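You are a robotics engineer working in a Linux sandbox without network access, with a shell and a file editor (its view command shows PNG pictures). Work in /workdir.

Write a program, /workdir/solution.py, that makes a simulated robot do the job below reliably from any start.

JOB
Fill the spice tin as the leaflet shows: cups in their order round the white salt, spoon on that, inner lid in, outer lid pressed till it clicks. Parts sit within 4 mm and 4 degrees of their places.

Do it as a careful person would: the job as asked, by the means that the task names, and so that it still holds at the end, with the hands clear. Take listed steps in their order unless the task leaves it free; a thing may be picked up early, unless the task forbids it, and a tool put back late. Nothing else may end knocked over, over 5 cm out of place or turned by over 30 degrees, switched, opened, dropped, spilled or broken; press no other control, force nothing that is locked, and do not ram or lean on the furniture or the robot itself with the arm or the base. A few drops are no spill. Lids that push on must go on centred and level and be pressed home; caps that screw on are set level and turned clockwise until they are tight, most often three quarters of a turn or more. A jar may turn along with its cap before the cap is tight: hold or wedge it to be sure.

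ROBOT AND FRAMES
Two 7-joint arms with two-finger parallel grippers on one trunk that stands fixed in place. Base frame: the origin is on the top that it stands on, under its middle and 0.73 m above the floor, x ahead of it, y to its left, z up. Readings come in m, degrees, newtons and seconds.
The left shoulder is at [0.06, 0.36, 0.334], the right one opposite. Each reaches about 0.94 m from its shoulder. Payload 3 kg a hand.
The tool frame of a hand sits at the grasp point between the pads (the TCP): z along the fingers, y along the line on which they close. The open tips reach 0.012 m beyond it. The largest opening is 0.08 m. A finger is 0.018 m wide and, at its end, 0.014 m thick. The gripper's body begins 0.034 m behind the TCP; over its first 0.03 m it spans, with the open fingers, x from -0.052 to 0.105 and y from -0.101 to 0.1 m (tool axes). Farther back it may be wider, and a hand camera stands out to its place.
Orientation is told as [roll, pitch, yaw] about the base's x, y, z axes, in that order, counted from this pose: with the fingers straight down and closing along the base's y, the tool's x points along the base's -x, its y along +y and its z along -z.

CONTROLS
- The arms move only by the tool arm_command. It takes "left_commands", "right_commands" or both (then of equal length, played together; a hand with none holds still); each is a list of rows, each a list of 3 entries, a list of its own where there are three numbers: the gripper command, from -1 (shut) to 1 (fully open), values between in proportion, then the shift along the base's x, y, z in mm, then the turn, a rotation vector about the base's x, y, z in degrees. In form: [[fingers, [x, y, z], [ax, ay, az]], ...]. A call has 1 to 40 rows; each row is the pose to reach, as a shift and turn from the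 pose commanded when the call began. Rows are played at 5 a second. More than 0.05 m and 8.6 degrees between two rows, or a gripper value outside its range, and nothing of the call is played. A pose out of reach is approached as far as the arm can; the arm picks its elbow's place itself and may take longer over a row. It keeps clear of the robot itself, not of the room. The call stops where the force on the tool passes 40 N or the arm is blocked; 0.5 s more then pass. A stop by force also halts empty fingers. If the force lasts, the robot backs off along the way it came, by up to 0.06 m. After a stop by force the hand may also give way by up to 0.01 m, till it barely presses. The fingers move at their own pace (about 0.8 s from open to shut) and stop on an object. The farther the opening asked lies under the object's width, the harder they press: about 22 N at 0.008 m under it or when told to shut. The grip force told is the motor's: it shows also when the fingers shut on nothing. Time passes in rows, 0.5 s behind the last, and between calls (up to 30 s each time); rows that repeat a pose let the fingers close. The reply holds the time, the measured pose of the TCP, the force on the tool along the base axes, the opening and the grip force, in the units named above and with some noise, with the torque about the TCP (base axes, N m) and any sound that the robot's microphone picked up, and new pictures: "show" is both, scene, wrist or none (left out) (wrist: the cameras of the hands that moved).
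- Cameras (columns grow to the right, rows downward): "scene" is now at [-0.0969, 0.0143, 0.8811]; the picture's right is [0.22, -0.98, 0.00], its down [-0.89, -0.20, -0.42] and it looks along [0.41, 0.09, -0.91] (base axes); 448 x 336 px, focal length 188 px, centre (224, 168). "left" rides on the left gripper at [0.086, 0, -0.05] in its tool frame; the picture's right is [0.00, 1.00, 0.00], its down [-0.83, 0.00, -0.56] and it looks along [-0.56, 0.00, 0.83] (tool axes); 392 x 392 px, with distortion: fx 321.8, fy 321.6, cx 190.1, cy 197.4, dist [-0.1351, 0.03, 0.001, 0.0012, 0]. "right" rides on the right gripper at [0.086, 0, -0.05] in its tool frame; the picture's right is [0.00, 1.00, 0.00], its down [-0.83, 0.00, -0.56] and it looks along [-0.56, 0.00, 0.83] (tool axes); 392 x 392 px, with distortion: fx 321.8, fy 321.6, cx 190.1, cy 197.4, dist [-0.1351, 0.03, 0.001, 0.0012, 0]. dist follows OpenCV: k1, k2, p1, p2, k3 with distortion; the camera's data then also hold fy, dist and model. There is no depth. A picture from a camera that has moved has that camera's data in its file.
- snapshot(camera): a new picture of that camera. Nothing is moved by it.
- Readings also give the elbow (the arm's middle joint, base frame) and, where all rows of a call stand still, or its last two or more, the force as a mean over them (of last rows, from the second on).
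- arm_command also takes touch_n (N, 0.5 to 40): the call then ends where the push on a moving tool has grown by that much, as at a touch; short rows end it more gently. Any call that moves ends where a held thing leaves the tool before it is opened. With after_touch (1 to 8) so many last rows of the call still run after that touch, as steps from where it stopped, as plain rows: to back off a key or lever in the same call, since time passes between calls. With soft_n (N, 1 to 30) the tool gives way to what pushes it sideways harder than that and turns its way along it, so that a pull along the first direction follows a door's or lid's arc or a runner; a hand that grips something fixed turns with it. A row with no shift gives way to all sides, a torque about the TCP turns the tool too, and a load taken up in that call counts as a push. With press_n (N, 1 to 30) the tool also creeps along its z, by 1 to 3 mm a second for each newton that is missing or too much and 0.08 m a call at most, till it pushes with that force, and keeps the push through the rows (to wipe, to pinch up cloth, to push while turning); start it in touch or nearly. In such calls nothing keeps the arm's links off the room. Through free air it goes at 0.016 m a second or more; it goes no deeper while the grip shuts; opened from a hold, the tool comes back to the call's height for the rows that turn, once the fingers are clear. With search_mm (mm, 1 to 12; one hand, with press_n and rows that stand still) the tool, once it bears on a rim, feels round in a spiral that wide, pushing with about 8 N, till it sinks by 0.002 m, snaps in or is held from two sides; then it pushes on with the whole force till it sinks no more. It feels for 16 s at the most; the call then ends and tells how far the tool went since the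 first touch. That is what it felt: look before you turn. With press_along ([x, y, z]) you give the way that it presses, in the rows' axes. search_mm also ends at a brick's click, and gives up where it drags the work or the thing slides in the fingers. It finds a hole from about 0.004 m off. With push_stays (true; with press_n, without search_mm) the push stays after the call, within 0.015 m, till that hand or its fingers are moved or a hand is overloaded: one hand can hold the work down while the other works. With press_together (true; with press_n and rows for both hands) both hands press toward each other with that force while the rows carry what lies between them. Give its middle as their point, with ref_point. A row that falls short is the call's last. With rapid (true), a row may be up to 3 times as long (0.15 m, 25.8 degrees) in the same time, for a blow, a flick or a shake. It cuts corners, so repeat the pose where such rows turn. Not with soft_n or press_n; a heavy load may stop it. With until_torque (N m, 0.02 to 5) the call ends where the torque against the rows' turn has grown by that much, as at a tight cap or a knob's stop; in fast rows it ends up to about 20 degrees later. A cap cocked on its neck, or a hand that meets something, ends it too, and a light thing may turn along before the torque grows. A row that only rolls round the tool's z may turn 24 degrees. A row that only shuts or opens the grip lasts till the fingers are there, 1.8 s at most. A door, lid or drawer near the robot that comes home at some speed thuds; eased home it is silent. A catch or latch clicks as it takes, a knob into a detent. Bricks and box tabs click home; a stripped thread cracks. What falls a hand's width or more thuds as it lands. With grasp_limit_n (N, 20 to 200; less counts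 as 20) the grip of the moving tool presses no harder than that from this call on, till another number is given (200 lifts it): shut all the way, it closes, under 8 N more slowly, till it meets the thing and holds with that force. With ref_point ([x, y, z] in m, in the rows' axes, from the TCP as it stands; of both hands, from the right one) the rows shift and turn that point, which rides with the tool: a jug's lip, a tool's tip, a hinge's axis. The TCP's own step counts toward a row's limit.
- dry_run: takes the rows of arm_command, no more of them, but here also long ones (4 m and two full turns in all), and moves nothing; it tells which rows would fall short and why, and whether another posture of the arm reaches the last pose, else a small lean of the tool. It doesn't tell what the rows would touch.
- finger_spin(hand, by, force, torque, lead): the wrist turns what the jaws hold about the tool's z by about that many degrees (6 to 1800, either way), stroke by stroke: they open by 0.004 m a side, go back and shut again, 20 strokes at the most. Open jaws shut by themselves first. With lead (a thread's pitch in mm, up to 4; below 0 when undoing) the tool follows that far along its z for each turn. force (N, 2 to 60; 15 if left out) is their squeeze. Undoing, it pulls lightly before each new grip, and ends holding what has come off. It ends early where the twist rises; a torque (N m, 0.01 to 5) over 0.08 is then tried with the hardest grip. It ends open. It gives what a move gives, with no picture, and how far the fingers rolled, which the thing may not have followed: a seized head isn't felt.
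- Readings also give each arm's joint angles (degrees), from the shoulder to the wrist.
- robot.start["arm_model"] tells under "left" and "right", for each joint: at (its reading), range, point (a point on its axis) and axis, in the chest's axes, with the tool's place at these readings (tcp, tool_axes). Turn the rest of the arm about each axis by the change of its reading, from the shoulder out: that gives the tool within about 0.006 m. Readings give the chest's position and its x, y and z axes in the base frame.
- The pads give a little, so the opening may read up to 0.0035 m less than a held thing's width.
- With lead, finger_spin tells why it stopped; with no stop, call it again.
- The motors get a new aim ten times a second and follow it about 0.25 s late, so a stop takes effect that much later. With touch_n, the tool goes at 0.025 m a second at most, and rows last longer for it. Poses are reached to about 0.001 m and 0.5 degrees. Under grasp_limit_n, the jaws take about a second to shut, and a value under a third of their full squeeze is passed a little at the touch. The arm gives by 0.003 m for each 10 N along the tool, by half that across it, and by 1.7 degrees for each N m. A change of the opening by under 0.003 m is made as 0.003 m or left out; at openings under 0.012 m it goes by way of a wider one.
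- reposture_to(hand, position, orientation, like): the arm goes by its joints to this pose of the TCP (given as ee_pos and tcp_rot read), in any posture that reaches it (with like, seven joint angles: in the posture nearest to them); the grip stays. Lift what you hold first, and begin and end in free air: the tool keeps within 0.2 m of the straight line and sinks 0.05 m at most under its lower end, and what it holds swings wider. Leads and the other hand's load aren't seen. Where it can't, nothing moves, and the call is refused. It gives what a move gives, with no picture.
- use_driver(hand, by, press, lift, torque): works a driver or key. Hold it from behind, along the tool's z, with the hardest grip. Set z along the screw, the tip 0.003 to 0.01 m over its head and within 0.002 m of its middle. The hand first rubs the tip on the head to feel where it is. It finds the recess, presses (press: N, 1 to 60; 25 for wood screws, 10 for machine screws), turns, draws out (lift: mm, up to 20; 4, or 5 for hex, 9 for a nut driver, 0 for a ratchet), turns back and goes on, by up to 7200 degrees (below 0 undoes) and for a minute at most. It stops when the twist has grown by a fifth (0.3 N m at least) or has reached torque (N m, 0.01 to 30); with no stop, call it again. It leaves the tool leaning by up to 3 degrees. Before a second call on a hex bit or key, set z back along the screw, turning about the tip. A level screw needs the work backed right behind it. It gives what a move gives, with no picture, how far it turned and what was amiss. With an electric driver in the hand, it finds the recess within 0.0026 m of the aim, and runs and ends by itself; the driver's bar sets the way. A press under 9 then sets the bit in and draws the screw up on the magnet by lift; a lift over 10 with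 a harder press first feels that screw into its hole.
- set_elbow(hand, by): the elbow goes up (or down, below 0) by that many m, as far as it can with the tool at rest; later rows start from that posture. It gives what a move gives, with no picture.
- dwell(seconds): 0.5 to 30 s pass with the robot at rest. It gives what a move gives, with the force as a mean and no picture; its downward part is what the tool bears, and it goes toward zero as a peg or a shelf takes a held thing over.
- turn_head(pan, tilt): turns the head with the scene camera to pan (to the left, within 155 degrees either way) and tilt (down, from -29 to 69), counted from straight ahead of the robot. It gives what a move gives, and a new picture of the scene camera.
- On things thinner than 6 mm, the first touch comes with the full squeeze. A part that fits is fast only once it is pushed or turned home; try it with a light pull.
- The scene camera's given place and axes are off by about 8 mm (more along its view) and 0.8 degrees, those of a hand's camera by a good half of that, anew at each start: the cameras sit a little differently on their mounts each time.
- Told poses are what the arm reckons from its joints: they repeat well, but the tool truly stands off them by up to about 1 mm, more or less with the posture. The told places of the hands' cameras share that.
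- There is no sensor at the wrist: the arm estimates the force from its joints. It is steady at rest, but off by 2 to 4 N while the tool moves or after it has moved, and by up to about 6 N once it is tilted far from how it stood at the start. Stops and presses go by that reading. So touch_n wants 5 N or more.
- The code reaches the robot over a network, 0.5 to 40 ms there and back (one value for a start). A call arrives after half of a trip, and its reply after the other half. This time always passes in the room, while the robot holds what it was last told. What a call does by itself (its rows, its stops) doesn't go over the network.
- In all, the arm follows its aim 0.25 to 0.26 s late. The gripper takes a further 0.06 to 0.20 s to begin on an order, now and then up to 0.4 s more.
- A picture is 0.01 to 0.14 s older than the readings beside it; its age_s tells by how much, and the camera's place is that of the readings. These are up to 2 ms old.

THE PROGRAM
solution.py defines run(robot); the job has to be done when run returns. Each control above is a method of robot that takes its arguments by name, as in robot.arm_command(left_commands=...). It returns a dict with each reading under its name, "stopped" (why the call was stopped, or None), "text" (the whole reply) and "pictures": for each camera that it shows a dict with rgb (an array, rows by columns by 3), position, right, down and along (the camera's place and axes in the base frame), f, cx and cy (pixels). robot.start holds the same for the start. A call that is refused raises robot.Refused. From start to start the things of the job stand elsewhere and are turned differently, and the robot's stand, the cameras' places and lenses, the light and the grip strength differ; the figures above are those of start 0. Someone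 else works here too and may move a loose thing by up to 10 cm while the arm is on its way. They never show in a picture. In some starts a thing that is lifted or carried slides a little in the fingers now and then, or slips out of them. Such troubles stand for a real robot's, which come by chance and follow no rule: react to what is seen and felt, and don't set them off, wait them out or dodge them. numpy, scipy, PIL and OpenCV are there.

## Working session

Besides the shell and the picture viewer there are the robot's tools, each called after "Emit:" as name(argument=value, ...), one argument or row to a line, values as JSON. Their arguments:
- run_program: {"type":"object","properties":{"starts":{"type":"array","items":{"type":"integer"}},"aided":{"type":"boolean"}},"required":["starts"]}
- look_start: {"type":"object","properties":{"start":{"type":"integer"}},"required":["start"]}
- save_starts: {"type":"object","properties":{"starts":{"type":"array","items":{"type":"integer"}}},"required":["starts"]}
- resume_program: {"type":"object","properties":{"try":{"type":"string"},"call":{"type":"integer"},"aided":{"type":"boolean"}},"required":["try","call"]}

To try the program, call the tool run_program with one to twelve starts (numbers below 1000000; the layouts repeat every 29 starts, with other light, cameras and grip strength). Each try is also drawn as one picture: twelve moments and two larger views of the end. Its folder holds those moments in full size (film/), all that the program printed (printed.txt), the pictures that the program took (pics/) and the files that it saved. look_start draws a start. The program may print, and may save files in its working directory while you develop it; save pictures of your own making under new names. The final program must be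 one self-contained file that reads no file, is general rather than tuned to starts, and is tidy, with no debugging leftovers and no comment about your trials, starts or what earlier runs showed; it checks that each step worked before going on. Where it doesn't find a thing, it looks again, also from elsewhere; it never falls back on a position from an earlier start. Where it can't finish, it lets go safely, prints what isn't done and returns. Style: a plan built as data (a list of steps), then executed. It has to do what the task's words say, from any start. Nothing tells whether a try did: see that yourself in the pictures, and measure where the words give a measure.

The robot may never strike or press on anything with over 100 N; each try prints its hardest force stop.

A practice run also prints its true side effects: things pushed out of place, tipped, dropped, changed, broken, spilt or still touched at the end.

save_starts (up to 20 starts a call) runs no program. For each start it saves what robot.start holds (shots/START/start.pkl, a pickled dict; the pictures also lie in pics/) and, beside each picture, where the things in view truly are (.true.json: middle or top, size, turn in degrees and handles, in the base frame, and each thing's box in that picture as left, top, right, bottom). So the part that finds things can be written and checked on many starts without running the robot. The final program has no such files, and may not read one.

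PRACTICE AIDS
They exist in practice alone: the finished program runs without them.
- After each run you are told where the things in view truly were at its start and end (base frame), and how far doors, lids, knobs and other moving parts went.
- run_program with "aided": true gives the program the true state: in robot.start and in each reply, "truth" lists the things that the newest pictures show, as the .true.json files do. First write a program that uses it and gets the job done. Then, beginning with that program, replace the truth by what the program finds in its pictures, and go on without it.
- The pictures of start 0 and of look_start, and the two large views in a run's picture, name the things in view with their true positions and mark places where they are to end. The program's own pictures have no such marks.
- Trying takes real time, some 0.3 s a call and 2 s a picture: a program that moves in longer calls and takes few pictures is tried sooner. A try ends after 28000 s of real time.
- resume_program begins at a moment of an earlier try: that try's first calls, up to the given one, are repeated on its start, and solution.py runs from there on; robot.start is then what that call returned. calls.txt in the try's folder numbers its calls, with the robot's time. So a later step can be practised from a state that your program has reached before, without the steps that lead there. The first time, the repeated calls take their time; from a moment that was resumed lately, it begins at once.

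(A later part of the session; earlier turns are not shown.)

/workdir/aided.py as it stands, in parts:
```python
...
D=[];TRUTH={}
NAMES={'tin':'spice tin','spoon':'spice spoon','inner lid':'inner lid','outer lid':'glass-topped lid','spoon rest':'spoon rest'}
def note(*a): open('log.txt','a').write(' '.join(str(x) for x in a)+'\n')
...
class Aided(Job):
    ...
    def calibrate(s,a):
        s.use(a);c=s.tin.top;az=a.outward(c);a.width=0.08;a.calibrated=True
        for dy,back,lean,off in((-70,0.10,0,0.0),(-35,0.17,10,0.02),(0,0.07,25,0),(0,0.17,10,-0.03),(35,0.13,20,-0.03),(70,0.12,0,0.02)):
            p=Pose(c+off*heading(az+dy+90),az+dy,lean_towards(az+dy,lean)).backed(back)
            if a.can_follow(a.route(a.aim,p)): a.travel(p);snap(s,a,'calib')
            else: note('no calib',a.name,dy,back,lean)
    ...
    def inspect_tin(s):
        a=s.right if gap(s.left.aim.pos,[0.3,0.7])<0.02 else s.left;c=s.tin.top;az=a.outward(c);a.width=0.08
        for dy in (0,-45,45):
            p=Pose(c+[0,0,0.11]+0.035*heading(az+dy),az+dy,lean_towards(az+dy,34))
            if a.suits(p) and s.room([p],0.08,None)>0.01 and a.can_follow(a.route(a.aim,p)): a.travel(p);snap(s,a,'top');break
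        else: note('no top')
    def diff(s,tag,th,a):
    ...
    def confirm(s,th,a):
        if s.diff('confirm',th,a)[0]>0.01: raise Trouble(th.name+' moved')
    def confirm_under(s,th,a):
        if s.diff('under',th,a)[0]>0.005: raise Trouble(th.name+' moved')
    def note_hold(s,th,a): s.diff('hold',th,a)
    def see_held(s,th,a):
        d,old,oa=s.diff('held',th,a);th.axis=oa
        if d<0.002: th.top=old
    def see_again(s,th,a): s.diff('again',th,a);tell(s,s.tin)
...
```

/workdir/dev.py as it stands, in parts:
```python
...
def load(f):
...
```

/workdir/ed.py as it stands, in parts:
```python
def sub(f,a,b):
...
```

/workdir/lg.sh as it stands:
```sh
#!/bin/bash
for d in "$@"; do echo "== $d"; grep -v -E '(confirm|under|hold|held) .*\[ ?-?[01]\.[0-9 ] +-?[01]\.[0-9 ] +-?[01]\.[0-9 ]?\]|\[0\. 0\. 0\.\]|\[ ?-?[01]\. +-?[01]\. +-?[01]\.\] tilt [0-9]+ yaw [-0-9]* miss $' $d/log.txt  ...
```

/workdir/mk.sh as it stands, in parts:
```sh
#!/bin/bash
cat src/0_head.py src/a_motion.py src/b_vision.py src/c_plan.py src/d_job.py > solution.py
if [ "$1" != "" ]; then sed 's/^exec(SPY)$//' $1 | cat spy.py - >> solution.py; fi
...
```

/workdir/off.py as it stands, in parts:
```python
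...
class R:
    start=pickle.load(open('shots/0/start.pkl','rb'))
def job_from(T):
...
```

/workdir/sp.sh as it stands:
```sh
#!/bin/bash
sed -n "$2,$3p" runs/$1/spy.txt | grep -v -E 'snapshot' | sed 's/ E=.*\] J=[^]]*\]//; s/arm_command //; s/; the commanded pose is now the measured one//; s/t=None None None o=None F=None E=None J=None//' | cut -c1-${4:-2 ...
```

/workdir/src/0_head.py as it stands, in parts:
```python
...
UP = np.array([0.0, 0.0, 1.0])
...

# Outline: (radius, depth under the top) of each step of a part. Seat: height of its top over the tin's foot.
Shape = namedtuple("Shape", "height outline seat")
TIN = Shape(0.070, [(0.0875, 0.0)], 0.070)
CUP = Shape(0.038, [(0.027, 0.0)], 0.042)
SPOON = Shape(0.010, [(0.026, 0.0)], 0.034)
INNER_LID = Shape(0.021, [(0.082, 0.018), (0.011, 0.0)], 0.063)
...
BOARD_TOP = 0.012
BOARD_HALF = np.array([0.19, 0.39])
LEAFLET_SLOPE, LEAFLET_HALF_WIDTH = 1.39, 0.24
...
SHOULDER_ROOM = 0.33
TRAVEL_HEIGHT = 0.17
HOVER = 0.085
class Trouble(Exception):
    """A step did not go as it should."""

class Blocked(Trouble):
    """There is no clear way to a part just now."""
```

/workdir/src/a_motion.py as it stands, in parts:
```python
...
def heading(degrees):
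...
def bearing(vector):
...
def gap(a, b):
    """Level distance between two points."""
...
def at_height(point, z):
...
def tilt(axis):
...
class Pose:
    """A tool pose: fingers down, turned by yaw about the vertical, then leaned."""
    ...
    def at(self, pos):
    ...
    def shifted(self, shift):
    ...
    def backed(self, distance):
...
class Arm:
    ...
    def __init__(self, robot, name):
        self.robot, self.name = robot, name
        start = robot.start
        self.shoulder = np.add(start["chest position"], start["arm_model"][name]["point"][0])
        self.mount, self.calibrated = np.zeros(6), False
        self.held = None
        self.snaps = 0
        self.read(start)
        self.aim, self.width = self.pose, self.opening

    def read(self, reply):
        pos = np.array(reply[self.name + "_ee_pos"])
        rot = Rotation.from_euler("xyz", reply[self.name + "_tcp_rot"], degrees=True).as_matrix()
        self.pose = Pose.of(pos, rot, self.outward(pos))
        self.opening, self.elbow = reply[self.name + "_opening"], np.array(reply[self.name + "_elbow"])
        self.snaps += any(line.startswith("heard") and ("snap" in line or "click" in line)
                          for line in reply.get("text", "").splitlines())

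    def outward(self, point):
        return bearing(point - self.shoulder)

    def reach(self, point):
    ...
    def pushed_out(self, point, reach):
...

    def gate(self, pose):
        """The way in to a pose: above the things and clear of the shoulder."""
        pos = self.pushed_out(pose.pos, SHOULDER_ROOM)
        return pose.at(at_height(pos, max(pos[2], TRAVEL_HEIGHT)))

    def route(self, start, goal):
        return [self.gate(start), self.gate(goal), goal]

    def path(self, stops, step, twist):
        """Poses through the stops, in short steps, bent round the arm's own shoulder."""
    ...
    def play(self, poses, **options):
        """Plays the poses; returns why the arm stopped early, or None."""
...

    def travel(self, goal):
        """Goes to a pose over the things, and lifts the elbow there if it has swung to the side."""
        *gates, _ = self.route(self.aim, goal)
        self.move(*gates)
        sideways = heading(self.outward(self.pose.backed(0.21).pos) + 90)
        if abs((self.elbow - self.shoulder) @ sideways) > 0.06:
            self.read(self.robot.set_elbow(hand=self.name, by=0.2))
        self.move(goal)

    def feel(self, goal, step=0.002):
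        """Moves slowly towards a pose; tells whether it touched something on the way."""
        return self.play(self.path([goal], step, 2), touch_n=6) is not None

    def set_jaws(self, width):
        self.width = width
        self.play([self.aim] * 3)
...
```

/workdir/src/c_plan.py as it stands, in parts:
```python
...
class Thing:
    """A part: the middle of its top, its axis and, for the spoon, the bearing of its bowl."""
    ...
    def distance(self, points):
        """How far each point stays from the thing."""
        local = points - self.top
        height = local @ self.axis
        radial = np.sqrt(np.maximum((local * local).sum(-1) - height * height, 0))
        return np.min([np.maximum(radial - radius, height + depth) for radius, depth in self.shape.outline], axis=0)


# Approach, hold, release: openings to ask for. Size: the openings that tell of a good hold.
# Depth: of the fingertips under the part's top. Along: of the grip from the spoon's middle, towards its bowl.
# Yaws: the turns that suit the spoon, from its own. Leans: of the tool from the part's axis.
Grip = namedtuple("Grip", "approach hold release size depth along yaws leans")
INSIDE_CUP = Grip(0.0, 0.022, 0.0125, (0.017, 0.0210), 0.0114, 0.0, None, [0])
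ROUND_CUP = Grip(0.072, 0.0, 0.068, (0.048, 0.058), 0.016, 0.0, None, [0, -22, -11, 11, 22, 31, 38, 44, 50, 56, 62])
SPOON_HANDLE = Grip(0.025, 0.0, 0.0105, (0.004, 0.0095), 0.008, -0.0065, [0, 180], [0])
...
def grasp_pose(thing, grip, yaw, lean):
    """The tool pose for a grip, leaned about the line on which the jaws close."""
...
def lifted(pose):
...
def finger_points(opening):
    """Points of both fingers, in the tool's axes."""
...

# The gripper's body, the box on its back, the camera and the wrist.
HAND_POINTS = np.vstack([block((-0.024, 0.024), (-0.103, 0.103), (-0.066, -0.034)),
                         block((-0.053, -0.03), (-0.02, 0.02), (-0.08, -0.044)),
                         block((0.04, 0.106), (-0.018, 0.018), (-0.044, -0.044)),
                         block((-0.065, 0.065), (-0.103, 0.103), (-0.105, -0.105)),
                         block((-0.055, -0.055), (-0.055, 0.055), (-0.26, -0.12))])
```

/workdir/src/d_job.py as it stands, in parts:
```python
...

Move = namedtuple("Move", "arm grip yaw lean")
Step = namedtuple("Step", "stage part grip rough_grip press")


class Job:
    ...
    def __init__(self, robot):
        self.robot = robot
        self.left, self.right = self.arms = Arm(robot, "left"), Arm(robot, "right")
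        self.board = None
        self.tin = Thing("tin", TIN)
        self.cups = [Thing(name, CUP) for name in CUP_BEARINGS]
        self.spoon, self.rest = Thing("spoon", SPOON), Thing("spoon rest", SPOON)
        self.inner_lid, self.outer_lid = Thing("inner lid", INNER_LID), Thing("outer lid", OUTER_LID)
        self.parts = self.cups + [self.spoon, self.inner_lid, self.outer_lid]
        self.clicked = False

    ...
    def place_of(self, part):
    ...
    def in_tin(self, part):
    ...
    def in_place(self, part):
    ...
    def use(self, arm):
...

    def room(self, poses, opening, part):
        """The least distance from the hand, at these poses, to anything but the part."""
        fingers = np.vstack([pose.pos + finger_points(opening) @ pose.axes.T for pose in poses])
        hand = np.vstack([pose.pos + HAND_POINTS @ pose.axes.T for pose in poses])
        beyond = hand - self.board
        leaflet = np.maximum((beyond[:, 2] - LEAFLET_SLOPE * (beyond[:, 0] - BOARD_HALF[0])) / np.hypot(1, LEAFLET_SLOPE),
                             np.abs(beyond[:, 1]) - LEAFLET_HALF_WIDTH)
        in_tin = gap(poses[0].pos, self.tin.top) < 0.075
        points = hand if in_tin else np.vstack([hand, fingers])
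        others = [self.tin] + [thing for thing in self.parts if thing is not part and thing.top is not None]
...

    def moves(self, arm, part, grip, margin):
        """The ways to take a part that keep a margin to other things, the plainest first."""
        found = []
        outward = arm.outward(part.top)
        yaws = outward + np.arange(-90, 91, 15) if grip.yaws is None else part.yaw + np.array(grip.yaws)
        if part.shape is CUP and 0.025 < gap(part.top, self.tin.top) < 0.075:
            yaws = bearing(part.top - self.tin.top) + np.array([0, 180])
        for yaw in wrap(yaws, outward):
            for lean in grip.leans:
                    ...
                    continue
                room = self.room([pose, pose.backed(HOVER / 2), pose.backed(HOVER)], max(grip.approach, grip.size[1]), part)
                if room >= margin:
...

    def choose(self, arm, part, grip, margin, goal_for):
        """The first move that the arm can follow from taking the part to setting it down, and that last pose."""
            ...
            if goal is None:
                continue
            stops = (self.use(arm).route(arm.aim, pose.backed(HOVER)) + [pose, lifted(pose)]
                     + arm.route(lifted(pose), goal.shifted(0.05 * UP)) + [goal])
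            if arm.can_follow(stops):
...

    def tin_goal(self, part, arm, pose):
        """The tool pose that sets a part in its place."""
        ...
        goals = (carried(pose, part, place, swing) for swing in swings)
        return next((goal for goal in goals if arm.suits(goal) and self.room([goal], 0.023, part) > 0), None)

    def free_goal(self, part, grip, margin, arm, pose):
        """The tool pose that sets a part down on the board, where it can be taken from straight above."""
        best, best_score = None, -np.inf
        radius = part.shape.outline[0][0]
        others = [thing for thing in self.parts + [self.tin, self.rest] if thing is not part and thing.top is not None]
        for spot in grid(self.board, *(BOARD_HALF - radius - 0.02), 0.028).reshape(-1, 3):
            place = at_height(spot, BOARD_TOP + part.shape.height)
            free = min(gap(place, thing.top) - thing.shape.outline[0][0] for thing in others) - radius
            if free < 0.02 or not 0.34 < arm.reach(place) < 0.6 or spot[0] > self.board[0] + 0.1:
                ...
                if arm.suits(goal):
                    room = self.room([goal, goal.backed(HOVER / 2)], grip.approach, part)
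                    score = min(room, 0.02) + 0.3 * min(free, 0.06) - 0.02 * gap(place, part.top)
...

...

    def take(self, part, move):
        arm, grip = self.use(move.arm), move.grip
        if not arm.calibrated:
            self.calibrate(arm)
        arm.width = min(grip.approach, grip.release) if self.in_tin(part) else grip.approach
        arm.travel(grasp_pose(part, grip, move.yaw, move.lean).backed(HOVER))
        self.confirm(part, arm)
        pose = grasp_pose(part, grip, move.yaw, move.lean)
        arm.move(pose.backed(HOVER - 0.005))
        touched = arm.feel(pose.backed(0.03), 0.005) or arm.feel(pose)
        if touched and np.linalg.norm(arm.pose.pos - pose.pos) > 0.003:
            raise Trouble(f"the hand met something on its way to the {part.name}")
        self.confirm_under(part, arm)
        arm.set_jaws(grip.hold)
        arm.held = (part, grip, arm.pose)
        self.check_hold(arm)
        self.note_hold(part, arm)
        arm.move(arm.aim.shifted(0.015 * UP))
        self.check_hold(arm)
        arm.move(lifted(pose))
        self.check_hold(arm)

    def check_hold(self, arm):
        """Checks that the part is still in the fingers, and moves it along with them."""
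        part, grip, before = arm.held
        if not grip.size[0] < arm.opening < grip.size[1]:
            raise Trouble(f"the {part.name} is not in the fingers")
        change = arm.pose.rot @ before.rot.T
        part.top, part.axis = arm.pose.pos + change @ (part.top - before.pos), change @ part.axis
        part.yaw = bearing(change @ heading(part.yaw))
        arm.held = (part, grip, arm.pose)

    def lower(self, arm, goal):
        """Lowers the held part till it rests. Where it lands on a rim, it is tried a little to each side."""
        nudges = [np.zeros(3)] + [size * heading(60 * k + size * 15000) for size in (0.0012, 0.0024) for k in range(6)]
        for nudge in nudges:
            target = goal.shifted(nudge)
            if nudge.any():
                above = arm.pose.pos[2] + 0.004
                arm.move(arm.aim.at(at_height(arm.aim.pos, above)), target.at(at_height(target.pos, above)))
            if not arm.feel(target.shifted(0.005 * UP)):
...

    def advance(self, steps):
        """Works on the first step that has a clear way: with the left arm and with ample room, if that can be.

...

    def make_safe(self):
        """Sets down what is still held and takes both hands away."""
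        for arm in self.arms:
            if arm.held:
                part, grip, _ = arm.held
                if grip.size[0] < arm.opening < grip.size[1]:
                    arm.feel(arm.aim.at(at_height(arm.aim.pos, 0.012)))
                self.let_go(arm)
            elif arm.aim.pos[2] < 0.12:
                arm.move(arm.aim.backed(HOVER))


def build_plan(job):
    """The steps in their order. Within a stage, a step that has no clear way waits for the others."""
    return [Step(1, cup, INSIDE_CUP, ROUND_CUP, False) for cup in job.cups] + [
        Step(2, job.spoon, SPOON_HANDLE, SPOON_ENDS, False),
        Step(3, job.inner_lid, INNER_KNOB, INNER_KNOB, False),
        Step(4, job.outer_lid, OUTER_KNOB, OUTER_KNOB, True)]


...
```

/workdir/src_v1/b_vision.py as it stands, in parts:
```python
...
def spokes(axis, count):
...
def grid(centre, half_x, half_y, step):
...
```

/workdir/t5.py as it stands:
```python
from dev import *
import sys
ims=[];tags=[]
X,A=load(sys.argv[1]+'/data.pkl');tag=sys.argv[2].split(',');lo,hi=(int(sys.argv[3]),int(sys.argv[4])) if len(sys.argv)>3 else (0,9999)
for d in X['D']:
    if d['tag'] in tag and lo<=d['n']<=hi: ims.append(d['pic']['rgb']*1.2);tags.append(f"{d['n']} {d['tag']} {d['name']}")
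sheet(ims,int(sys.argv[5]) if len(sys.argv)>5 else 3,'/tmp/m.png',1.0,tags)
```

```bash
cd /workdir && python3 t5.py runs/025_start29 survey,hold,held,confirm,under 250 305 4 && cp /tmp/m.png /tmp/m1.png;  ./sp.sh 025_start29 250 263 220; ./sp.sh 025_start29 288 306 200
```

```text
250 left {} t=345.9 [0.2522, 0.3519, 0.1034] [-0.4, 49.5, -12.9] o=0.0722 F=[-1.7, 1.1, 1.0] 
252 left {} t=346.7 [0.2486, 0.3525, 0.0999] [-0.4, 49.5, -12.9] o=0.0722 F=[-1.3, 2.2, 0.7] 
253 left {'touch_n': 6} t=349.5 [0.2118, 0.3611, 0.0678] [-0.4, 49.5, -12.9] o=0.0722 F=[-1.1, -0.2, 0.7] 
254 left {'touch_n': 6} t=353.2 [0.1892, 0.3657, 0.0484] [-0.4, 49.5, -12.9] o=0.0722 F=[-0.9, 0.9, 1.0] 
256 left {} t=354.8 [0.1893, 0.3657, 0.0484] [-0.4, 49.5, -12.9] o=0.0531 F=[-0.9, 1.0, 1.1] 
258 left {} t=355.6 [0.1889, 0.3656, 0.0633] [-0.4, 49.5, -12.9] o=0.0531 F=[-1.6, -0.1, 0.0] 
259 left {} t=356.6 [0.2108, 0.3606, 0.0979] [-0.5, 49.6, -12.9] o=0.0531 F=[-2.6, 0.4, -0.4] 
260 left {} t=358.0 [0.2939, 0.3617, 0.1308] [-0.3, 50.0, -12.7] o=0.0003 F=[-1.5, 1.2, 1.5] stopped in row 5 (left hand): the held thing left the tool
261 left {} t=359.7 [0.2939, 0.3616, 0.1307] [-0.3, 50.0, -12.7] o=0.0685 F=[-1.5, 1.2, 1.6] 
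262 left {} t=361.2 [0.3482, 0.3497, 0.1897] [-0.3, 50.0, -12.7] o=0.0685 F=[-1.1, 0.4, 1.3] 
263 dry_run left {}  every row is in reach
288 left {} t=383.9 [0.3883, 0.3291, 0.1702] [-9.0, 31.8, -62.0] o=0.072 F=[0.1, -0.3, 1.6] 
289 left {} t=385.2 [0.2881, 0.3378, 0.1249] [-8.8, 32.0, -62.1] o=0.072 F=[-0.9, 1.0, 0.5] 
291 left {} t=386.0 [0.287, 0.3403, 0.1204] [-8.9, 32.0, -62.1] o=0.072 F=[-0.7, -0.5, -0.1] 
292 left {'touch_n': 6} t=388.8 [0.2668, 0.3594, 0.0782] [-9.0, 32.0, -62.1] o=0.072 F=[-1.4, 1.4, 0.1] 
293 left {'touch_n': 6} t=392.5 [0.2562, 0.3711, 0.0528] [-9.0, 32.0, -62.2] o=0.072 F=[-0.1, -1.0, 0.2] 
295 left {} t=393.9 [0.2572, 0.3709, 0.0549] [-9.0, 32.0, -62.2] o=0.0536 F=[-0.2, 0.2, 5.6] 
297 left {} t=394.7 [0.2555, 0.3714, 0.0684] [-9.3, 32.0, -62.4] o=0.0526 F=[-1.8, 1.2, 1.0] 
298 left {} t=395.5 [0.2577, 0.3708, 0.0694] [-8.7, 31.9, -62.0] o=0.0526 F=[0.8, 0.0, 0.6] 
299 left {} t=396.4 [0.268, 0.3591, 0.1084] [-8.7, 31.9, -62.0] o=0.0526 F=[-0.4, -0.3, -0.3] 
300 left {} t=401.2 [0.4046, 0.3814, 0.1699] [0.2, 44.0, 6.5] o=0.0526 F=[-2.1, 1.9, 0.9] 
301 left {} t=402.5 [0.4048, 0.3811, 0.0986] [0.2, 44.0, 6.4] o=0.0526 F=[-0.3, 1.0, 1.4] 
303 left {'touch_n': 6} t=407.6 [0.4045, 0.3713, 0.0603] [-0.4, 43.4, 5.9] o=0.0526 F=[-2.0, 0.7, 1.3] stopped in row 21 (left hand): the force on the tool changed by as much as was asked; the command
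304 left {} t=408.8 [0.4047, 0.3715, 0.065] [-0.8, 43.1, 5.7] o=0.0526 F=[-0.5, 0.3, -0.3] 
305 left {'touch_n': 6} t=410.2 [0.4049, 0.3714, 0.0603] [-0.8, 43.1, 5.7] o=0.0526 F=[-1.7, 1.1, 1.5] stopped in row 3 (left hand): the force on the tool changed by as much as was asked; the commande
306 left {} t=411.1 [0.4042, 0.3723, 0.0639] [-0.8, 43.1, 5.7] o=0.0526 F=[-2.2, 1.7, 0.3] 
```

View /tmp/m1.png

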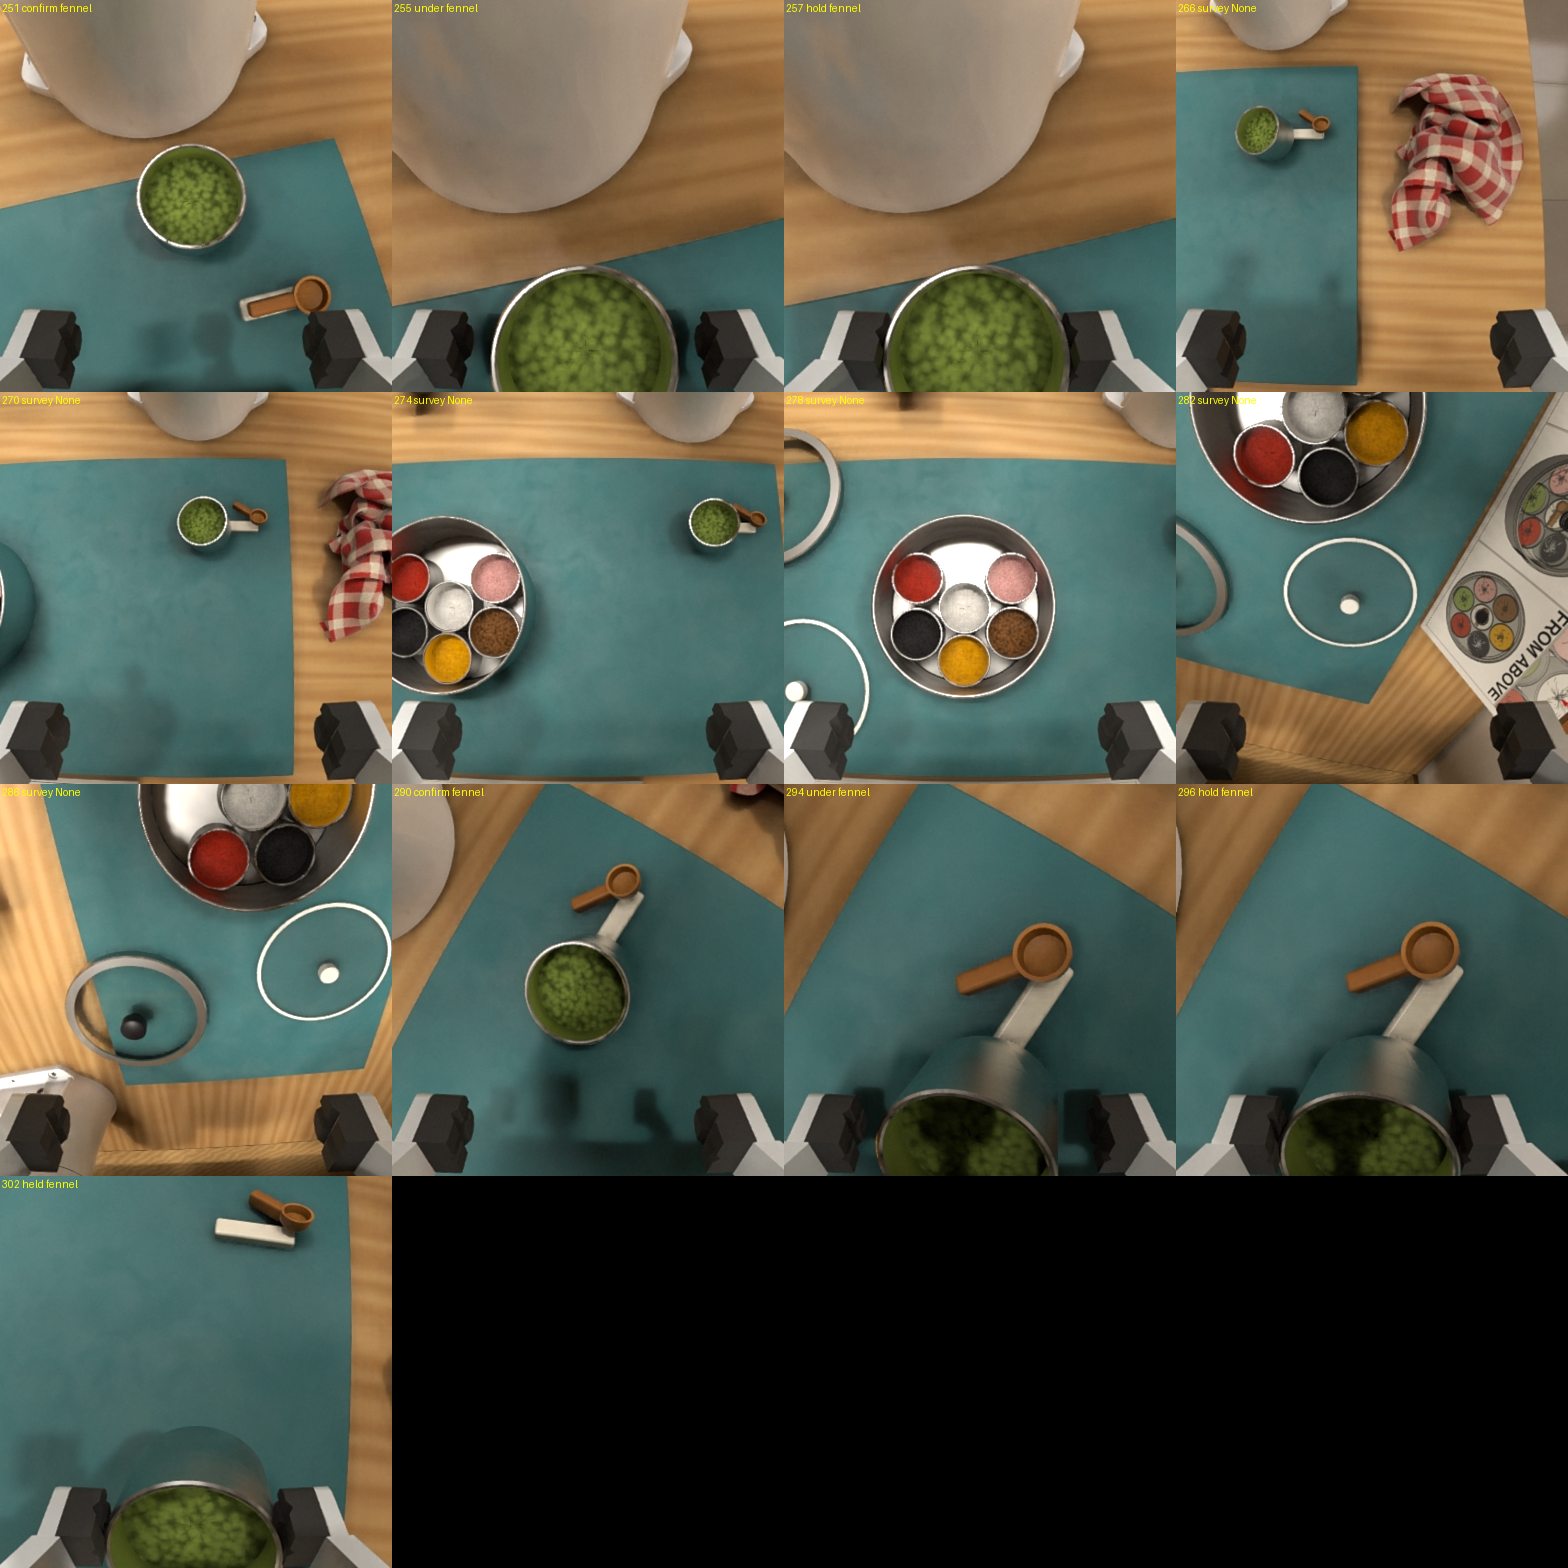

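```bash
cd /workdir && cat > t7.py <<'E'
import re,sys,numpy as np,glob
for d in sys.argv[1:]:
    o={'left':[],'right':[]}
    for l in open(d+'/spy.txt'):
        m=re.search(r'^(\d+) \w+ (left|right).*E=(\[.*?\]) J=(\[.*?\])',l)
        if m and 'set_elbow' not in l and 'reposture' not in l: o[m.group(2)].append([int(m.group(1))]+eval(m.group(3))+eval(m.group(4)))
    L=np.array(o['left']);R=np.array(o['right'])
    print(d,'left j1',L[:,4].min(),L[:,4].max(),'j3',L[:,6].min(),L[:,6].max(),'elbow y',L[:,2].min(),L[:,2].max(),'z',L[:,3].min(),'| right elbow y',R[:,2].min(),'j3',R[:,6].min(),R[:,6].max())
    if len(sys.argv)==2: print(L[::6,[0,4,5,6,8]].round().astype(int).tolist())
E
python3 t7.py runs/025*; python3 t7.py runs/025_start37; ./sp.sh 025_start32 76 92 200; grep -E '^(7|8|9)[0-9] ' runs/025_start32/log.txt;  python3 t5.py runs/025_start32 survey,hold,held,confirm,under 76 112 4
```

```text
runs/025_start29 left j1 -41.2 39.0 j3 -16.2 41.5 elbow y 0.249 0.3821 z 0.588 | right elbow y -0.36 j3 -0.6 -0.6
runs/025_start31 left j1 -24.0 50.6 j3 -35.8 45.9 elbow y 0.1372 0.394 z 0.501 | right elbow y -0.403 j3 -9.6 25.4
runs/025_start32 left j1 -51.7 44.8 j3 -20.9 131.0 elbow y 0.1738 0.4191 z 0.5249 | right elbow y -0.3601 j3 -0.6 -0.6
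runs/025_start33 left j1 -21.3 56.5 j3 -47.8 34.9 elbow y 0.1559 0.4119 z 0.527 | right elbow y -0.42 j3 -16.0 30.8
runs/025_start34 left j1 -75.1 41.3 j3 -14.5 121.8 elbow y 0.084 0.4101 z 0.5089 | right elbow y -0.3559 j3 -9.3 -9.3
runs/025_start35 left j1 -45.2 45.2 j3 -14.2 46.3 elbow y 0.1191 0.4421 z 0.4709 | right elbow y -0.3601 j3 0.3 0.3
runs/025_start36 left j1 -22.9 58.7 j3 -48.9 31.4 elbow y 0.1389 0.4141 z 0.5211 | right elbow y -0.413 j3 -12.4 25.0
runs/025_start37 left j1 -39.9 163.7 j3 -100.4 33.4 elbow y 0.1519 0.4779 z 0.5308 | right elbow y -0.36 j3 -0.7 -0.7
runs/025_start38 left j1 -27.9 58.3 j3 -35.0 34.0 elbow y 0.1161 0.3931 z 0.4888 | right elbow y -0.3709 j3 -11.8 -8.2
runs/025_start39 left j1 -39.8 74.2 j3 -62.8 38.0 elbow y 0.134 0.45 z 0.5501 | right elbow y -0.398 j3 -7.7 31.0
runs/025_start37 left j1 -39.9 163.7 j3 -100.4 33.4 elbow y 0.1519 0.4779 z 0.5308 | right elbow y -0.36 j3 -0.7 -0.7
[[1, -40, -15, -15, -5], [15, -4, -4, 20, 11], [27, 22, -23, 33, 15], [40, 26, 9, 19, -3], [52, 22, -17, 23, 11], [61, -15, 20, -1, 26], [70, -24, 12, 5, -83], [79, 9, -9, -19, -8], [87, 44, -8, 1, 0], [95, 42, -3, 2, 0], [105, 12, 20, -14, 16], [114, 45, 18, 1, -2], [123, 32, -9, -12, -5], [131, 56, -5, -4, -1], [139, 54, -1, -2, 0], [149, 28, 11, -18, 5], [157, 8, 32, -26, 39], [166, 18, 6, -24, 8], [174, 46, -8, 4, 1], [185, 23, -21, -21, -14], [194, 30, 4, -20, 12], [202, 61, 14, -19, 23], [212, 88, -7, -37, -12], [220, 146, 24, -71, 63], [232, 62, -5, -44, 8], [244, 86, -22, -28, -13], [254, 81, 3, -24, 5], [262, 59, -18, -5, -2], [273, 35, -4, -18, 10], [285, 61, -19, -4, -2], [296, 55, 3, 0, 0], [304, 19, -5, -32, -11], [316, 37, 5, -7, 19], [328, 50, -15, 5, 2], [337, 48, -1, 7, 0], [344, 30, 12, -14, -14], [353, 18, 11, -2, 2], [363, 47, -10,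 -6, -4], [371, 49, 6, 11, -6], [380, 52, 2, 8, -6], [387, 3, 37, -22, 26], [397, 12, 10, -11, 17], [406, 37, 17, 2, -2], [416, 10, -6, -19, -7], [425, 8, 1, -19, -9], [432, 11, 21, -16, 5], [441, 11, 17, -8, 39], [451, 52, 3, -7, 1], [459, 50, 12, -5, 1], [469, 54, 38, -3, 4], [478, 52, 9, -7, 4], [488, 65, 11, 8, -2], [497, 68, 26, 4, -4], [505, 49, 4, -4, 1], [511, 48, -10, -3, -2]]
76 left {} t=83.3 [0.3447, 0.0802, 0.1396] [-0.3, -0.2, -44.2] o=0.0125 F=[-2.1, -0.8, -1.3] 
78 dry_run left {}  every row is in reach
79 left {} t=86.5 [0.3835, 0.296, 0.1696] [-0.2, 22.3, -11.3] o=0.0722 F=[-1.7, 0.8, 0.9] 
80 left {} t=87.6 [0.322, 0.3081, 0.1265] [-0.2, 22.1, -11.4] o=0.0722 F=[-0.6, 0.8, 1.3] 
82 left {} t=88.4 [0.3204, 0.3085, 0.1223] [-0.2, 22.2, -11.4] o=0.0722 F=[0.0, 1.4, 1.9] 
83 left {'touch_n': 6} t=91.2 [0.3021, 0.3117, 0.0765] [-0.2, 22.2, -11.5] o=0.0722 F=[-0.1, -0.2, 3.2] 
84 left {'touch_n': 6} t=93.8 [0.297, 0.3128, 0.0637] [-0.7, 22.1, -11.5] o=0.0722 F=[-0.1, 0.5, 4.0] stopped in row 10 (left hand): the force on the tool changed by as much as was asked; the commande
85 left {} t=94.9 [0.3283, 0.3078, 0.1419] [-0.2, 22.2, -11.3] o=0.0722 F=[-0.3, 0.2, 1.2] 
86 dry_run left {}  every row is in reach
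87 left {} t=97.7 [0.3993, 0.4808, 0.2902] [0.6, 39.8, 0.2] o=0.08 F=[-1.7, 1.0, 2.0] 
88 left {} t=98.4 [0.3995, 0.4804, 0.2899] [0.7, 39.9, 0.2] o=0.08 F=[-1.5, 0.8, 2.0] 
90 dry_run left {}  every row is in reach
91 left {} t=100.2 [0.4, 0.3494, 0.2895] [0.9, 39.9, 0.3] o=0.08 F=[-1.7, 2.2, 1.6] 
92 left {} t=101.0 [0.3998, 0.3501, 0.2894] [0.7, 39.9, 0.2] o=0.08 F=[-1.7, 2.2, 1.6] 
70 held salt left [-0.2  0.8  0.2] tilt 0 yaw  miss 
71 confirm tin left [0. 0. 0.] tilt 0 yaw  miss 
77 again salt left [-0.1  0.2 -0.4] tilt 0 yaw  miss [0. 0. 0.]
81 confirm turmeric left [0. 0. 0.] tilt 0 yaw  miss 
```

View /tmp/m.png

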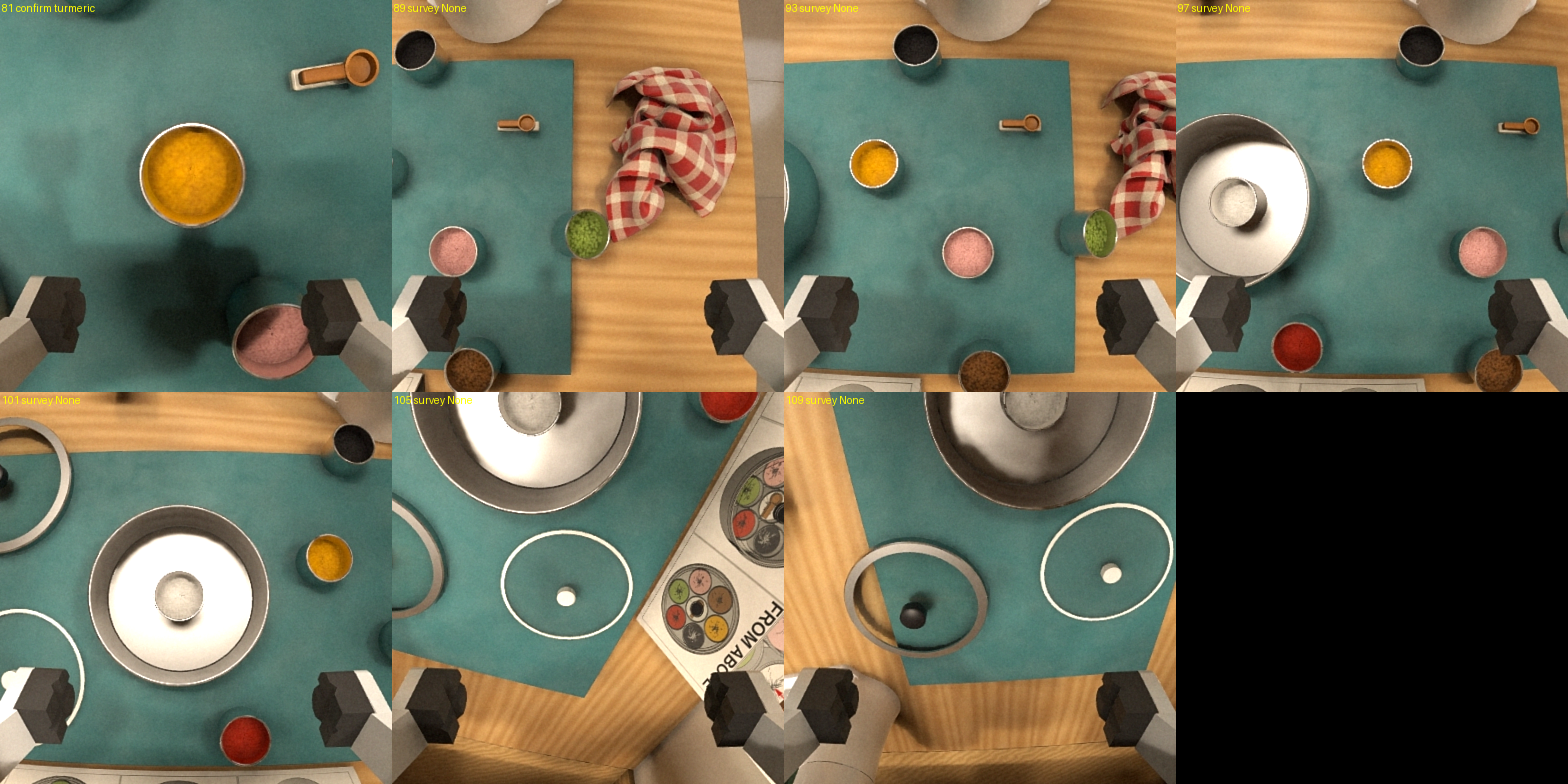

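```bash
cd /workdir && python3 - <<'E'
import pickle
st=pickle.load(open('shots/0/start.pkl','rb'));print(st['arm_model']['left']['axis'][0],st['arm_model']['left']['range'])
X=pickle.load(open('runs/025_start29/data.pkl','rb'));print(X['D'][-1]['truth']['spice spoon'],X['D'][-1]['truth']['spoon rest'])
from ed import sub
f='src/a_motion.py'
sub(f,'''        self.shoulder = np.add(start["chest position"], start["arm_model"][name]["point"][0])
''','''        model = start["arm_model"][name]
        self.shoulder, self.sense = np.add(start["chest position"], model["point"][0]), model["axis"][0][2]
''')
sub(f,'''self.opening, self.elbow = reply[self.name + "_opening"], np.array(reply[self.name + "_elbow"])''','''self.opening, self.joints = reply[self.name + "_opening"], reply[self.name + "_joint angles"]''')
sub(f,'''    def gate(self, pose):
        """The way in to a pose: above the things and clear of the shoulder."""
        pos = self.pushed_out(pose.pos, SHOULDER_ROOM)
        return pose.at(at_height(pos, max(pos[2], TRAVEL_HEIGHT)))

    def route(self, start, goal):
        return [self.gate(start), self.gate(goal), goal]
''','''    def gate(self, pose, height):
        """The way in to a pose: above the things and clear of the shoulder."""
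        pos = self.pushed_out(pose.pos, SHOULDER_ROOM)
        return pose.at(at_height(pos, max(pos[2], height)))

    def route(self, start, goal, height=TRAVEL_HEIGHT):
        return [self.gate(start, height), self.gate(goal, height), goal]
''')
s=open(f).read();a=s.index('    def travel(self');b=s.index('    def feel(self')
s=s[:a]+'''    def travel(self, goal):
        self.move(*self.route(self.aim, goal))

    def stand_over(self, point):
        """Goes high over a point and untwists the shoulder, which winds up as the arm goes to and fro."""
        yaw = self.outward(point)
        pose = self.gate(Pose(self.shoulder * [1, 1, 0] + min(self.reach(point), 0.6) * heading(yaw), yaw), 0.2)
        if np.linalg.norm(pose.pos - self.aim.pos) > 0.02:
            self.travel(pose)
        if abs(self.joints[2]) > 15:
            like = [self.sense * yaw, self.joints[1], 0, self.joints[3], 0, self.joints[5], 0]
            self.read(self.robot.reposture_to(hand=self.name, position=pose.pos.tolist(), orientation=[0, 0, yaw], like=like))
            self.aim = self.pose

'''+s[b:]
open(f,'w').write(s)

f='src/0_head.py'
sub(f,'''# Outline: (radius, depth under the top) of each step of a part. Seat: height of its top over the tin's foot.
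Shape = namedtuple("Shape", "height outline seat")''','''# Outline: (radius, depth under the top) of each step of a part. Seat: height of its top over the tin's foot.
# Stretch: how far the outline is drawn out to both ends.
Shape = namedtuple("Shape", "height outline seat stretch", defaults=[0.0])''')
sub(f,"SPOON = Shape(0.010, [(0.026, 0.0)], 0.034)","SPOON = Shape(0.010, [(0.010, 0.0)], 0.034, 0.013)\nREST = Shape(0.008, [(0.007, 0.0)], None, 0.020)")
sub(f,'''class Blocked(Trouble):
    """There is no clear way to a part just now."""


''','')
f='src/c_plan.py'
sub(f,'''        local = points - self.top
''','''        local = points - self.top
        local -= np.clip(local @ heading(self.yaw), -self.shape.stretch, self.shape.stretch)[:, None] * heading(self.yaw)
''')
sub(f,'''        return np.min([np.maximum(radial - radius, height + depth) for radius, depth in self.shape.outline], axis=0)
''','''        return np.min([np.maximum(radial - radius, height + depth) for radius, depth in self.shape.outline], axis=0)

    def span(self):
        return self.shape.outline[0][0] + self.shape.stretch

    def foot(self):
        """Points round the thing's underside."""
        return self.top - self.shape.height * self.axis + self.span() * spokes(self.axis, 24)
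''')
f='src/d_job.py'
sub(f,'Thing("spoon rest", SPOON)','Thing("spoon rest", REST)')
s=open(f).read();a=s.index('    def room(self');b=s.index('    def moves(self')
s=s[:a]+'''    def others(self, part):
        """The things that may be in the way of handling a part."""
        things = self.parts + [self.tin]
        if part is not self.spoon or part.top[2] < BOARD_TOP + SPOON.height + REST.height / 2:
            things.append(self.rest)
        return [thing for thing in things if thing is not part and thing.top is not None]

    def room(self, poses, tips, part):
        """The least distance to anything but the part from the hand, with these further points, at these poses."""
        points = np.vstack([pose.pos + np.vstack([HAND_POINTS, tips]) @ pose.axes.T for pose in poses])
        lowest = min((pose.pos + HAND_POINTS @ pose.axes.T)[:, 2].min() for pose in poses)
        beyond = points - self.board
        leaflet = np.maximum((beyond[:, 2] - LEAFLET_SLOPE * (beyond[:, 0] - BOARD_HALF[0])) / np.hypot(1, LEAFLET_SLOPE),
                             np.abs(beyond[:, 1]) - LEAFLET_HALF_WIDTH)
        return min([leaflet.min(), 0.008 + lowest - BOARD_TOP] + [thing.distance(points).min() for thing in self.others(part)])

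'''+s[b:]
open(f,'w').write(s)
sub(f,'''        found = []
        outward = arm.outward(part.top)
''','''        found = []
        outward = arm.outward(part.top)
        fingers = NO_POINTS if self.in_tin(part) else finger_points(max(grip.approach, grip.size[1]))
''')
sub(f,"pose.backed(HOVER)], max(grip.approach, grip.size[1]), part)","pose.backed(HOVER)], fingers, part)")
sub(f,'''            stops = (self.use(arm).route(arm.aim, pose.backed(HOVER)) + [pose, lifted(pose)]
''','''            self.use(arm).stand_over(part.top)
            stops = (arm.route(arm.aim, pose.backed(HOVER)) + [pose, lifted(pose)]
''')
sub(f,"self.room([goal], 0.023, part) > 0","self.room([goal], NO_POINTS, part) > 0")
sub(f,'''        radius = part.shape.outline[0][0]
        others = [thing for thing in self.parts + [self.tin, self.rest] if thing is not part and thing.top is not None]
        for spot in grid(self.board, *(BOARD_HALF - radius - 0.02), 0.028).reshape(-1, 3):''','''        others = [thing for thing in self.others(None) if thing is not part]
        for spot in grid(self.board, *(BOARD_HALF - part.span() - 0.02), 0.028).reshape(-1, 3):''')
sub(f,"thing.shape.outline[0][0] for thing in others) - radius","thing.span() for thing in others) - part.span()")
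sub(f,"goal.backed(HOVER / 2)], grip.approach, part)","goal.backed(HOVER / 2)], finger_points(grip.approach), part)")
s=open(f).read();a=s.index('    def take(self');b=s.index('    def advance(self')
s=s[:a]+'''    def take(self, part, move):
        arm, grip = move.arm, move.grip
        if not arm.calibrated:
            self.calibrate(arm)
            arm.stand_over(part.top)
        arm.width = min(grip.approach, grip.release) if self.in_tin(part) else grip.approach
        arm.travel(grasp_pose(part, grip, move.yaw, move.lean).backed(HOVER))
        self.confirm(part, arm)
        pose = grasp_pose(part, grip, move.yaw, move.lean)
        touched = arm.feel(pose.backed(0.04), 0.005)
        self.confirm_near(part, arm)
        if (touched or arm.feel(pose)) and np.linalg.norm(arm.pose.pos - pose.pos) > 0.003:
            raise Trouble(f"the hand met something on its way to the {part.name}")
        arm.set_jaws(grip.hold)
        arm.held = Hold(part, grip, pose, arm.pose)
        self.check_hold(arm)
        self.note_hold(part, arm)
        arm.move(arm.aim.shifted(0.015 * UP), lifted(pose))
        self.check_hold(arm)

    def check_hold(self, arm):
        """Checks that the part is still in the fingers, and moves it along with them."""
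        part, before = arm.held.part, arm.held.seen_at
        if not arm.holds():
            raise Trouble(f"the {part.name} is not in the fingers")
        change = arm.pose.rot @ before.rot.T
        part.top, part.axis = arm.pose.pos + change @ (part.top - before.pos), change @ part.axis
        part.yaw = bearing(change @ heading(part.yaw))
        arm.held = arm.held._replace(seen_at=arm.pose)

    def carry(self, arm, goal):
        """Carries the held part to a pose, no higher than it has to go."""
        part = arm.held.part
        tips = np.vstack([finger_points(arm.opening), (part.foot() - arm.pose.pos) @ arm.pose.axes])
        for height in np.linspace(0.07, TRAVEL_HEIGHT, 11):
            route = arm.route(arm.aim, goal, height)
            if self.room(arm.path(route[:2], 0.02, 10)[1:], tips, part) > 0.012:
                break
        arm.move(*route)
        self.check_hold(arm)

    def set_down(self, arm, goal):
        """Lowers the held part till it rests; tells whether that is as low as the goal."""
        if not arm.feel(goal.shifted(0.005 * UP)):
            arm.feel(goal.shifted(-0.006 * UP), 0.001)
        self.check_hold(arm)
        return arm.pose.pos[2] < goal.pos[2] + 0.003

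    def seat(self, arm, goal):
        """Lowers the held part into its place. Where it lands on a rim, it is tried a little to each side."""
        for nudge in [np.zeros(3)] + [size * heading(60 * k + size * 25000) for size in (0.0012, 0.0024) for k in range(6)]:
            target = goal.shifted(nudge)
            if nudge.any():
                above = arm.pose.pos[2] + 0.004
                arm.move(arm.aim.at(at_height(arm.aim.pos, above)), target.at(at_height(target.pos, above)))
            if self.set_down(arm, target):
                return
        raise Trouble(f"the {arm.held.part.name} does not go down into its place")

    def press_home(self, arm, goal):
        """Sets the held lid on its rim and presses it down till it clicks."""
        snaps = arm.snaps
        if not arm.feel(goal.shifted(0.012 * UP)):
            arm.feel(goal, 0.001)
        for force in (12, 20, 30):
            arm.play([arm.aim] * 10, press_n=force, press_along=[0, 0, -1])
            self.check_hold(arm)
            self.clicked = arm.snaps > snaps
            if self.clicked:
                return
        raise Trouble("the outer lid did not click")

    def let_go(self, arm):
        arm.set_jaws(arm.held.grip.release)
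        arm.held = None
        clear = arm.aim.shifted(0.012 * UP)
        arm.move(clear, clear.backed(HOVER - 0.012))

    def set_out(self, arm, step, margin):
        """Moves a part to a free spot on the board; tells whether there was a way to."""
        part, grip = step.part, step.rough_grip
        move, goal = self.choose(arm, part, grip, margin, lambda pose: self.free_goal(part, grip, margin, arm, pose))
        if move is None:
            return False
        pose = grasp_pose(part, grip, move.yaw, move.lean)
        place = goal.pos + goal.rot @ pose.rot.T @ (part.top - pose.pos)
        self.take(part, move)
        self.carry(arm, goal.shifted(0.03 * UP))
        self.see_held(part, arm)
        self.set_down(arm, goal)
        self.let_go(arm)
        part.top, part.axis = place, UP
        self.see_again(part, arm)
        return True

    def put_in(self, arm, step):
        """Takes a part and sets it in its place; tells whether there was a way to."""
        part = step.part
        move, goal = self.choose(arm, part, step.grip, 0.002, lambda pose: self.tin_goal(part, arm, pose))
        if move is None:
            return False
        self.take(part, move)
        self.carry(arm, goal.shifted((self.tin.top[2] + 0.016 + part.shape.height - self.place_of(part)[2]) * UP))
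        self.see_held(part, arm)
        self.confirm(self.tin, arm)
        goal = self.tin_goal(part, arm, arm.pose)
        if goal is None:
            raise Trouble(f"the {part.name} lies askew in the fingers")
        arm.move(goal.at(at_height(goal.pos, arm.aim.pos[2])))
        (self.press_home if step.press else self.seat)(arm, goal)
        self.let_go(arm)
        self.see_again(part, arm)
        if not self.in_place(part):
            raise Trouble(f"the {part.name} does not sit in its place")
        return True

'''+s[b:]
a=s.index('    def make_safe(self');b=s.index('def build_plan')
s=s[:a]+'''    def make_safe(self):
        """Puts back what is still held and takes the hands up."""
        for arm in self.arms:
            if arm.holds():
                origin = arm.held.origin
                try:
                    if gap(arm.pose.pos, origin.pos) > 0.01:
                        arm.move(*arm.route(arm.aim, lifted(origin)), origin.shifted(0.015 * UP))
                except Trouble as trouble:
                    print("Setting down where it is:", trouble)
                if arm.holds():
                    arm.feel(arm.aim.at(at_height(arm.aim.pos, 0.012)))
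            if arm.held:
                self.let_go(arm)
            elif arm.aim.pos[2] < 0.12:
                arm.move(arm.aim.backed(HOVER))


'''+s[b:]
s=s.replace('Move = namedtuple("Move", "arm grip yaw lean")\n','Move = namedtuple("Move", "arm grip yaw lean")\nHold = namedtuple("Hold", "part grip origin seen_at")\n')
open(f,'w').write(s)
sub('src/c_plan.py',"# The gripper's body,","NO_POINTS = np.zeros((0, 3))\n# The gripper's body,")
sub('src/a_motion.py','''    def outward(self, point):''','''    def holds(self):
        return self.held is not None and self.held.grip.size[0] < self.opening < self.held.grip.size[1]

    def outward(self, point):''')
sub('aided.py',"def confirm_under(s,th,a):\n        if s.diff('under'","def confirm_near(s,th,a):\n        if s.diff('near'")
sub('aided.py',"s.room([p],0.08,None)","s.room([p],finger_points(0.08),None)")
sub('aided.py',"d,old,oa=s.diff('held',th,a);th.axis=oa\n        if d<0.002: th.top=old","d,old,oa=s.diff('held',th,a);big=tilt(th.axis)>3;th.axis=oa\n        if d<0.002 or big: th.top=old")
sub('aided.py',"s.use(a);c=s.tin.top;az=a.outward(c);a.width=0.08;","s.use(a);c=s.tin.top;az=a.outward(c);a.width=0.08;a.stand_over(c);")
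E
sed -i 's/confirm|under|hold/confirm|near|under|hold/' lg.sh; ./mk.sh aided.py
```

```text
[0.0, 0.0, -1.0] [[-164.0, 164.0], [-99.0, 99.0], [-164.0, 164.0], [6.0, 174.0], [-164.0, 164.0], [-33.0, 179.0], [-209.0, 119.0]]
{'name': 'spice spoon', 'centre': [0.236, 0.419, 0.022], 'size': [0.044, 0.02, 0.01], 'yaw': -126.0, 'tilt': 20, 'foot_top_z': [0.01, 0.034]} {'name': 'spoon rest', 'centre': [0.251, 0.405, 0.016], 'size': [0.05, 0.012, 0.008], 'yaw': -91.0, 'tilt': 0, 'foot_top_z': [0.012, 0.02]}
```

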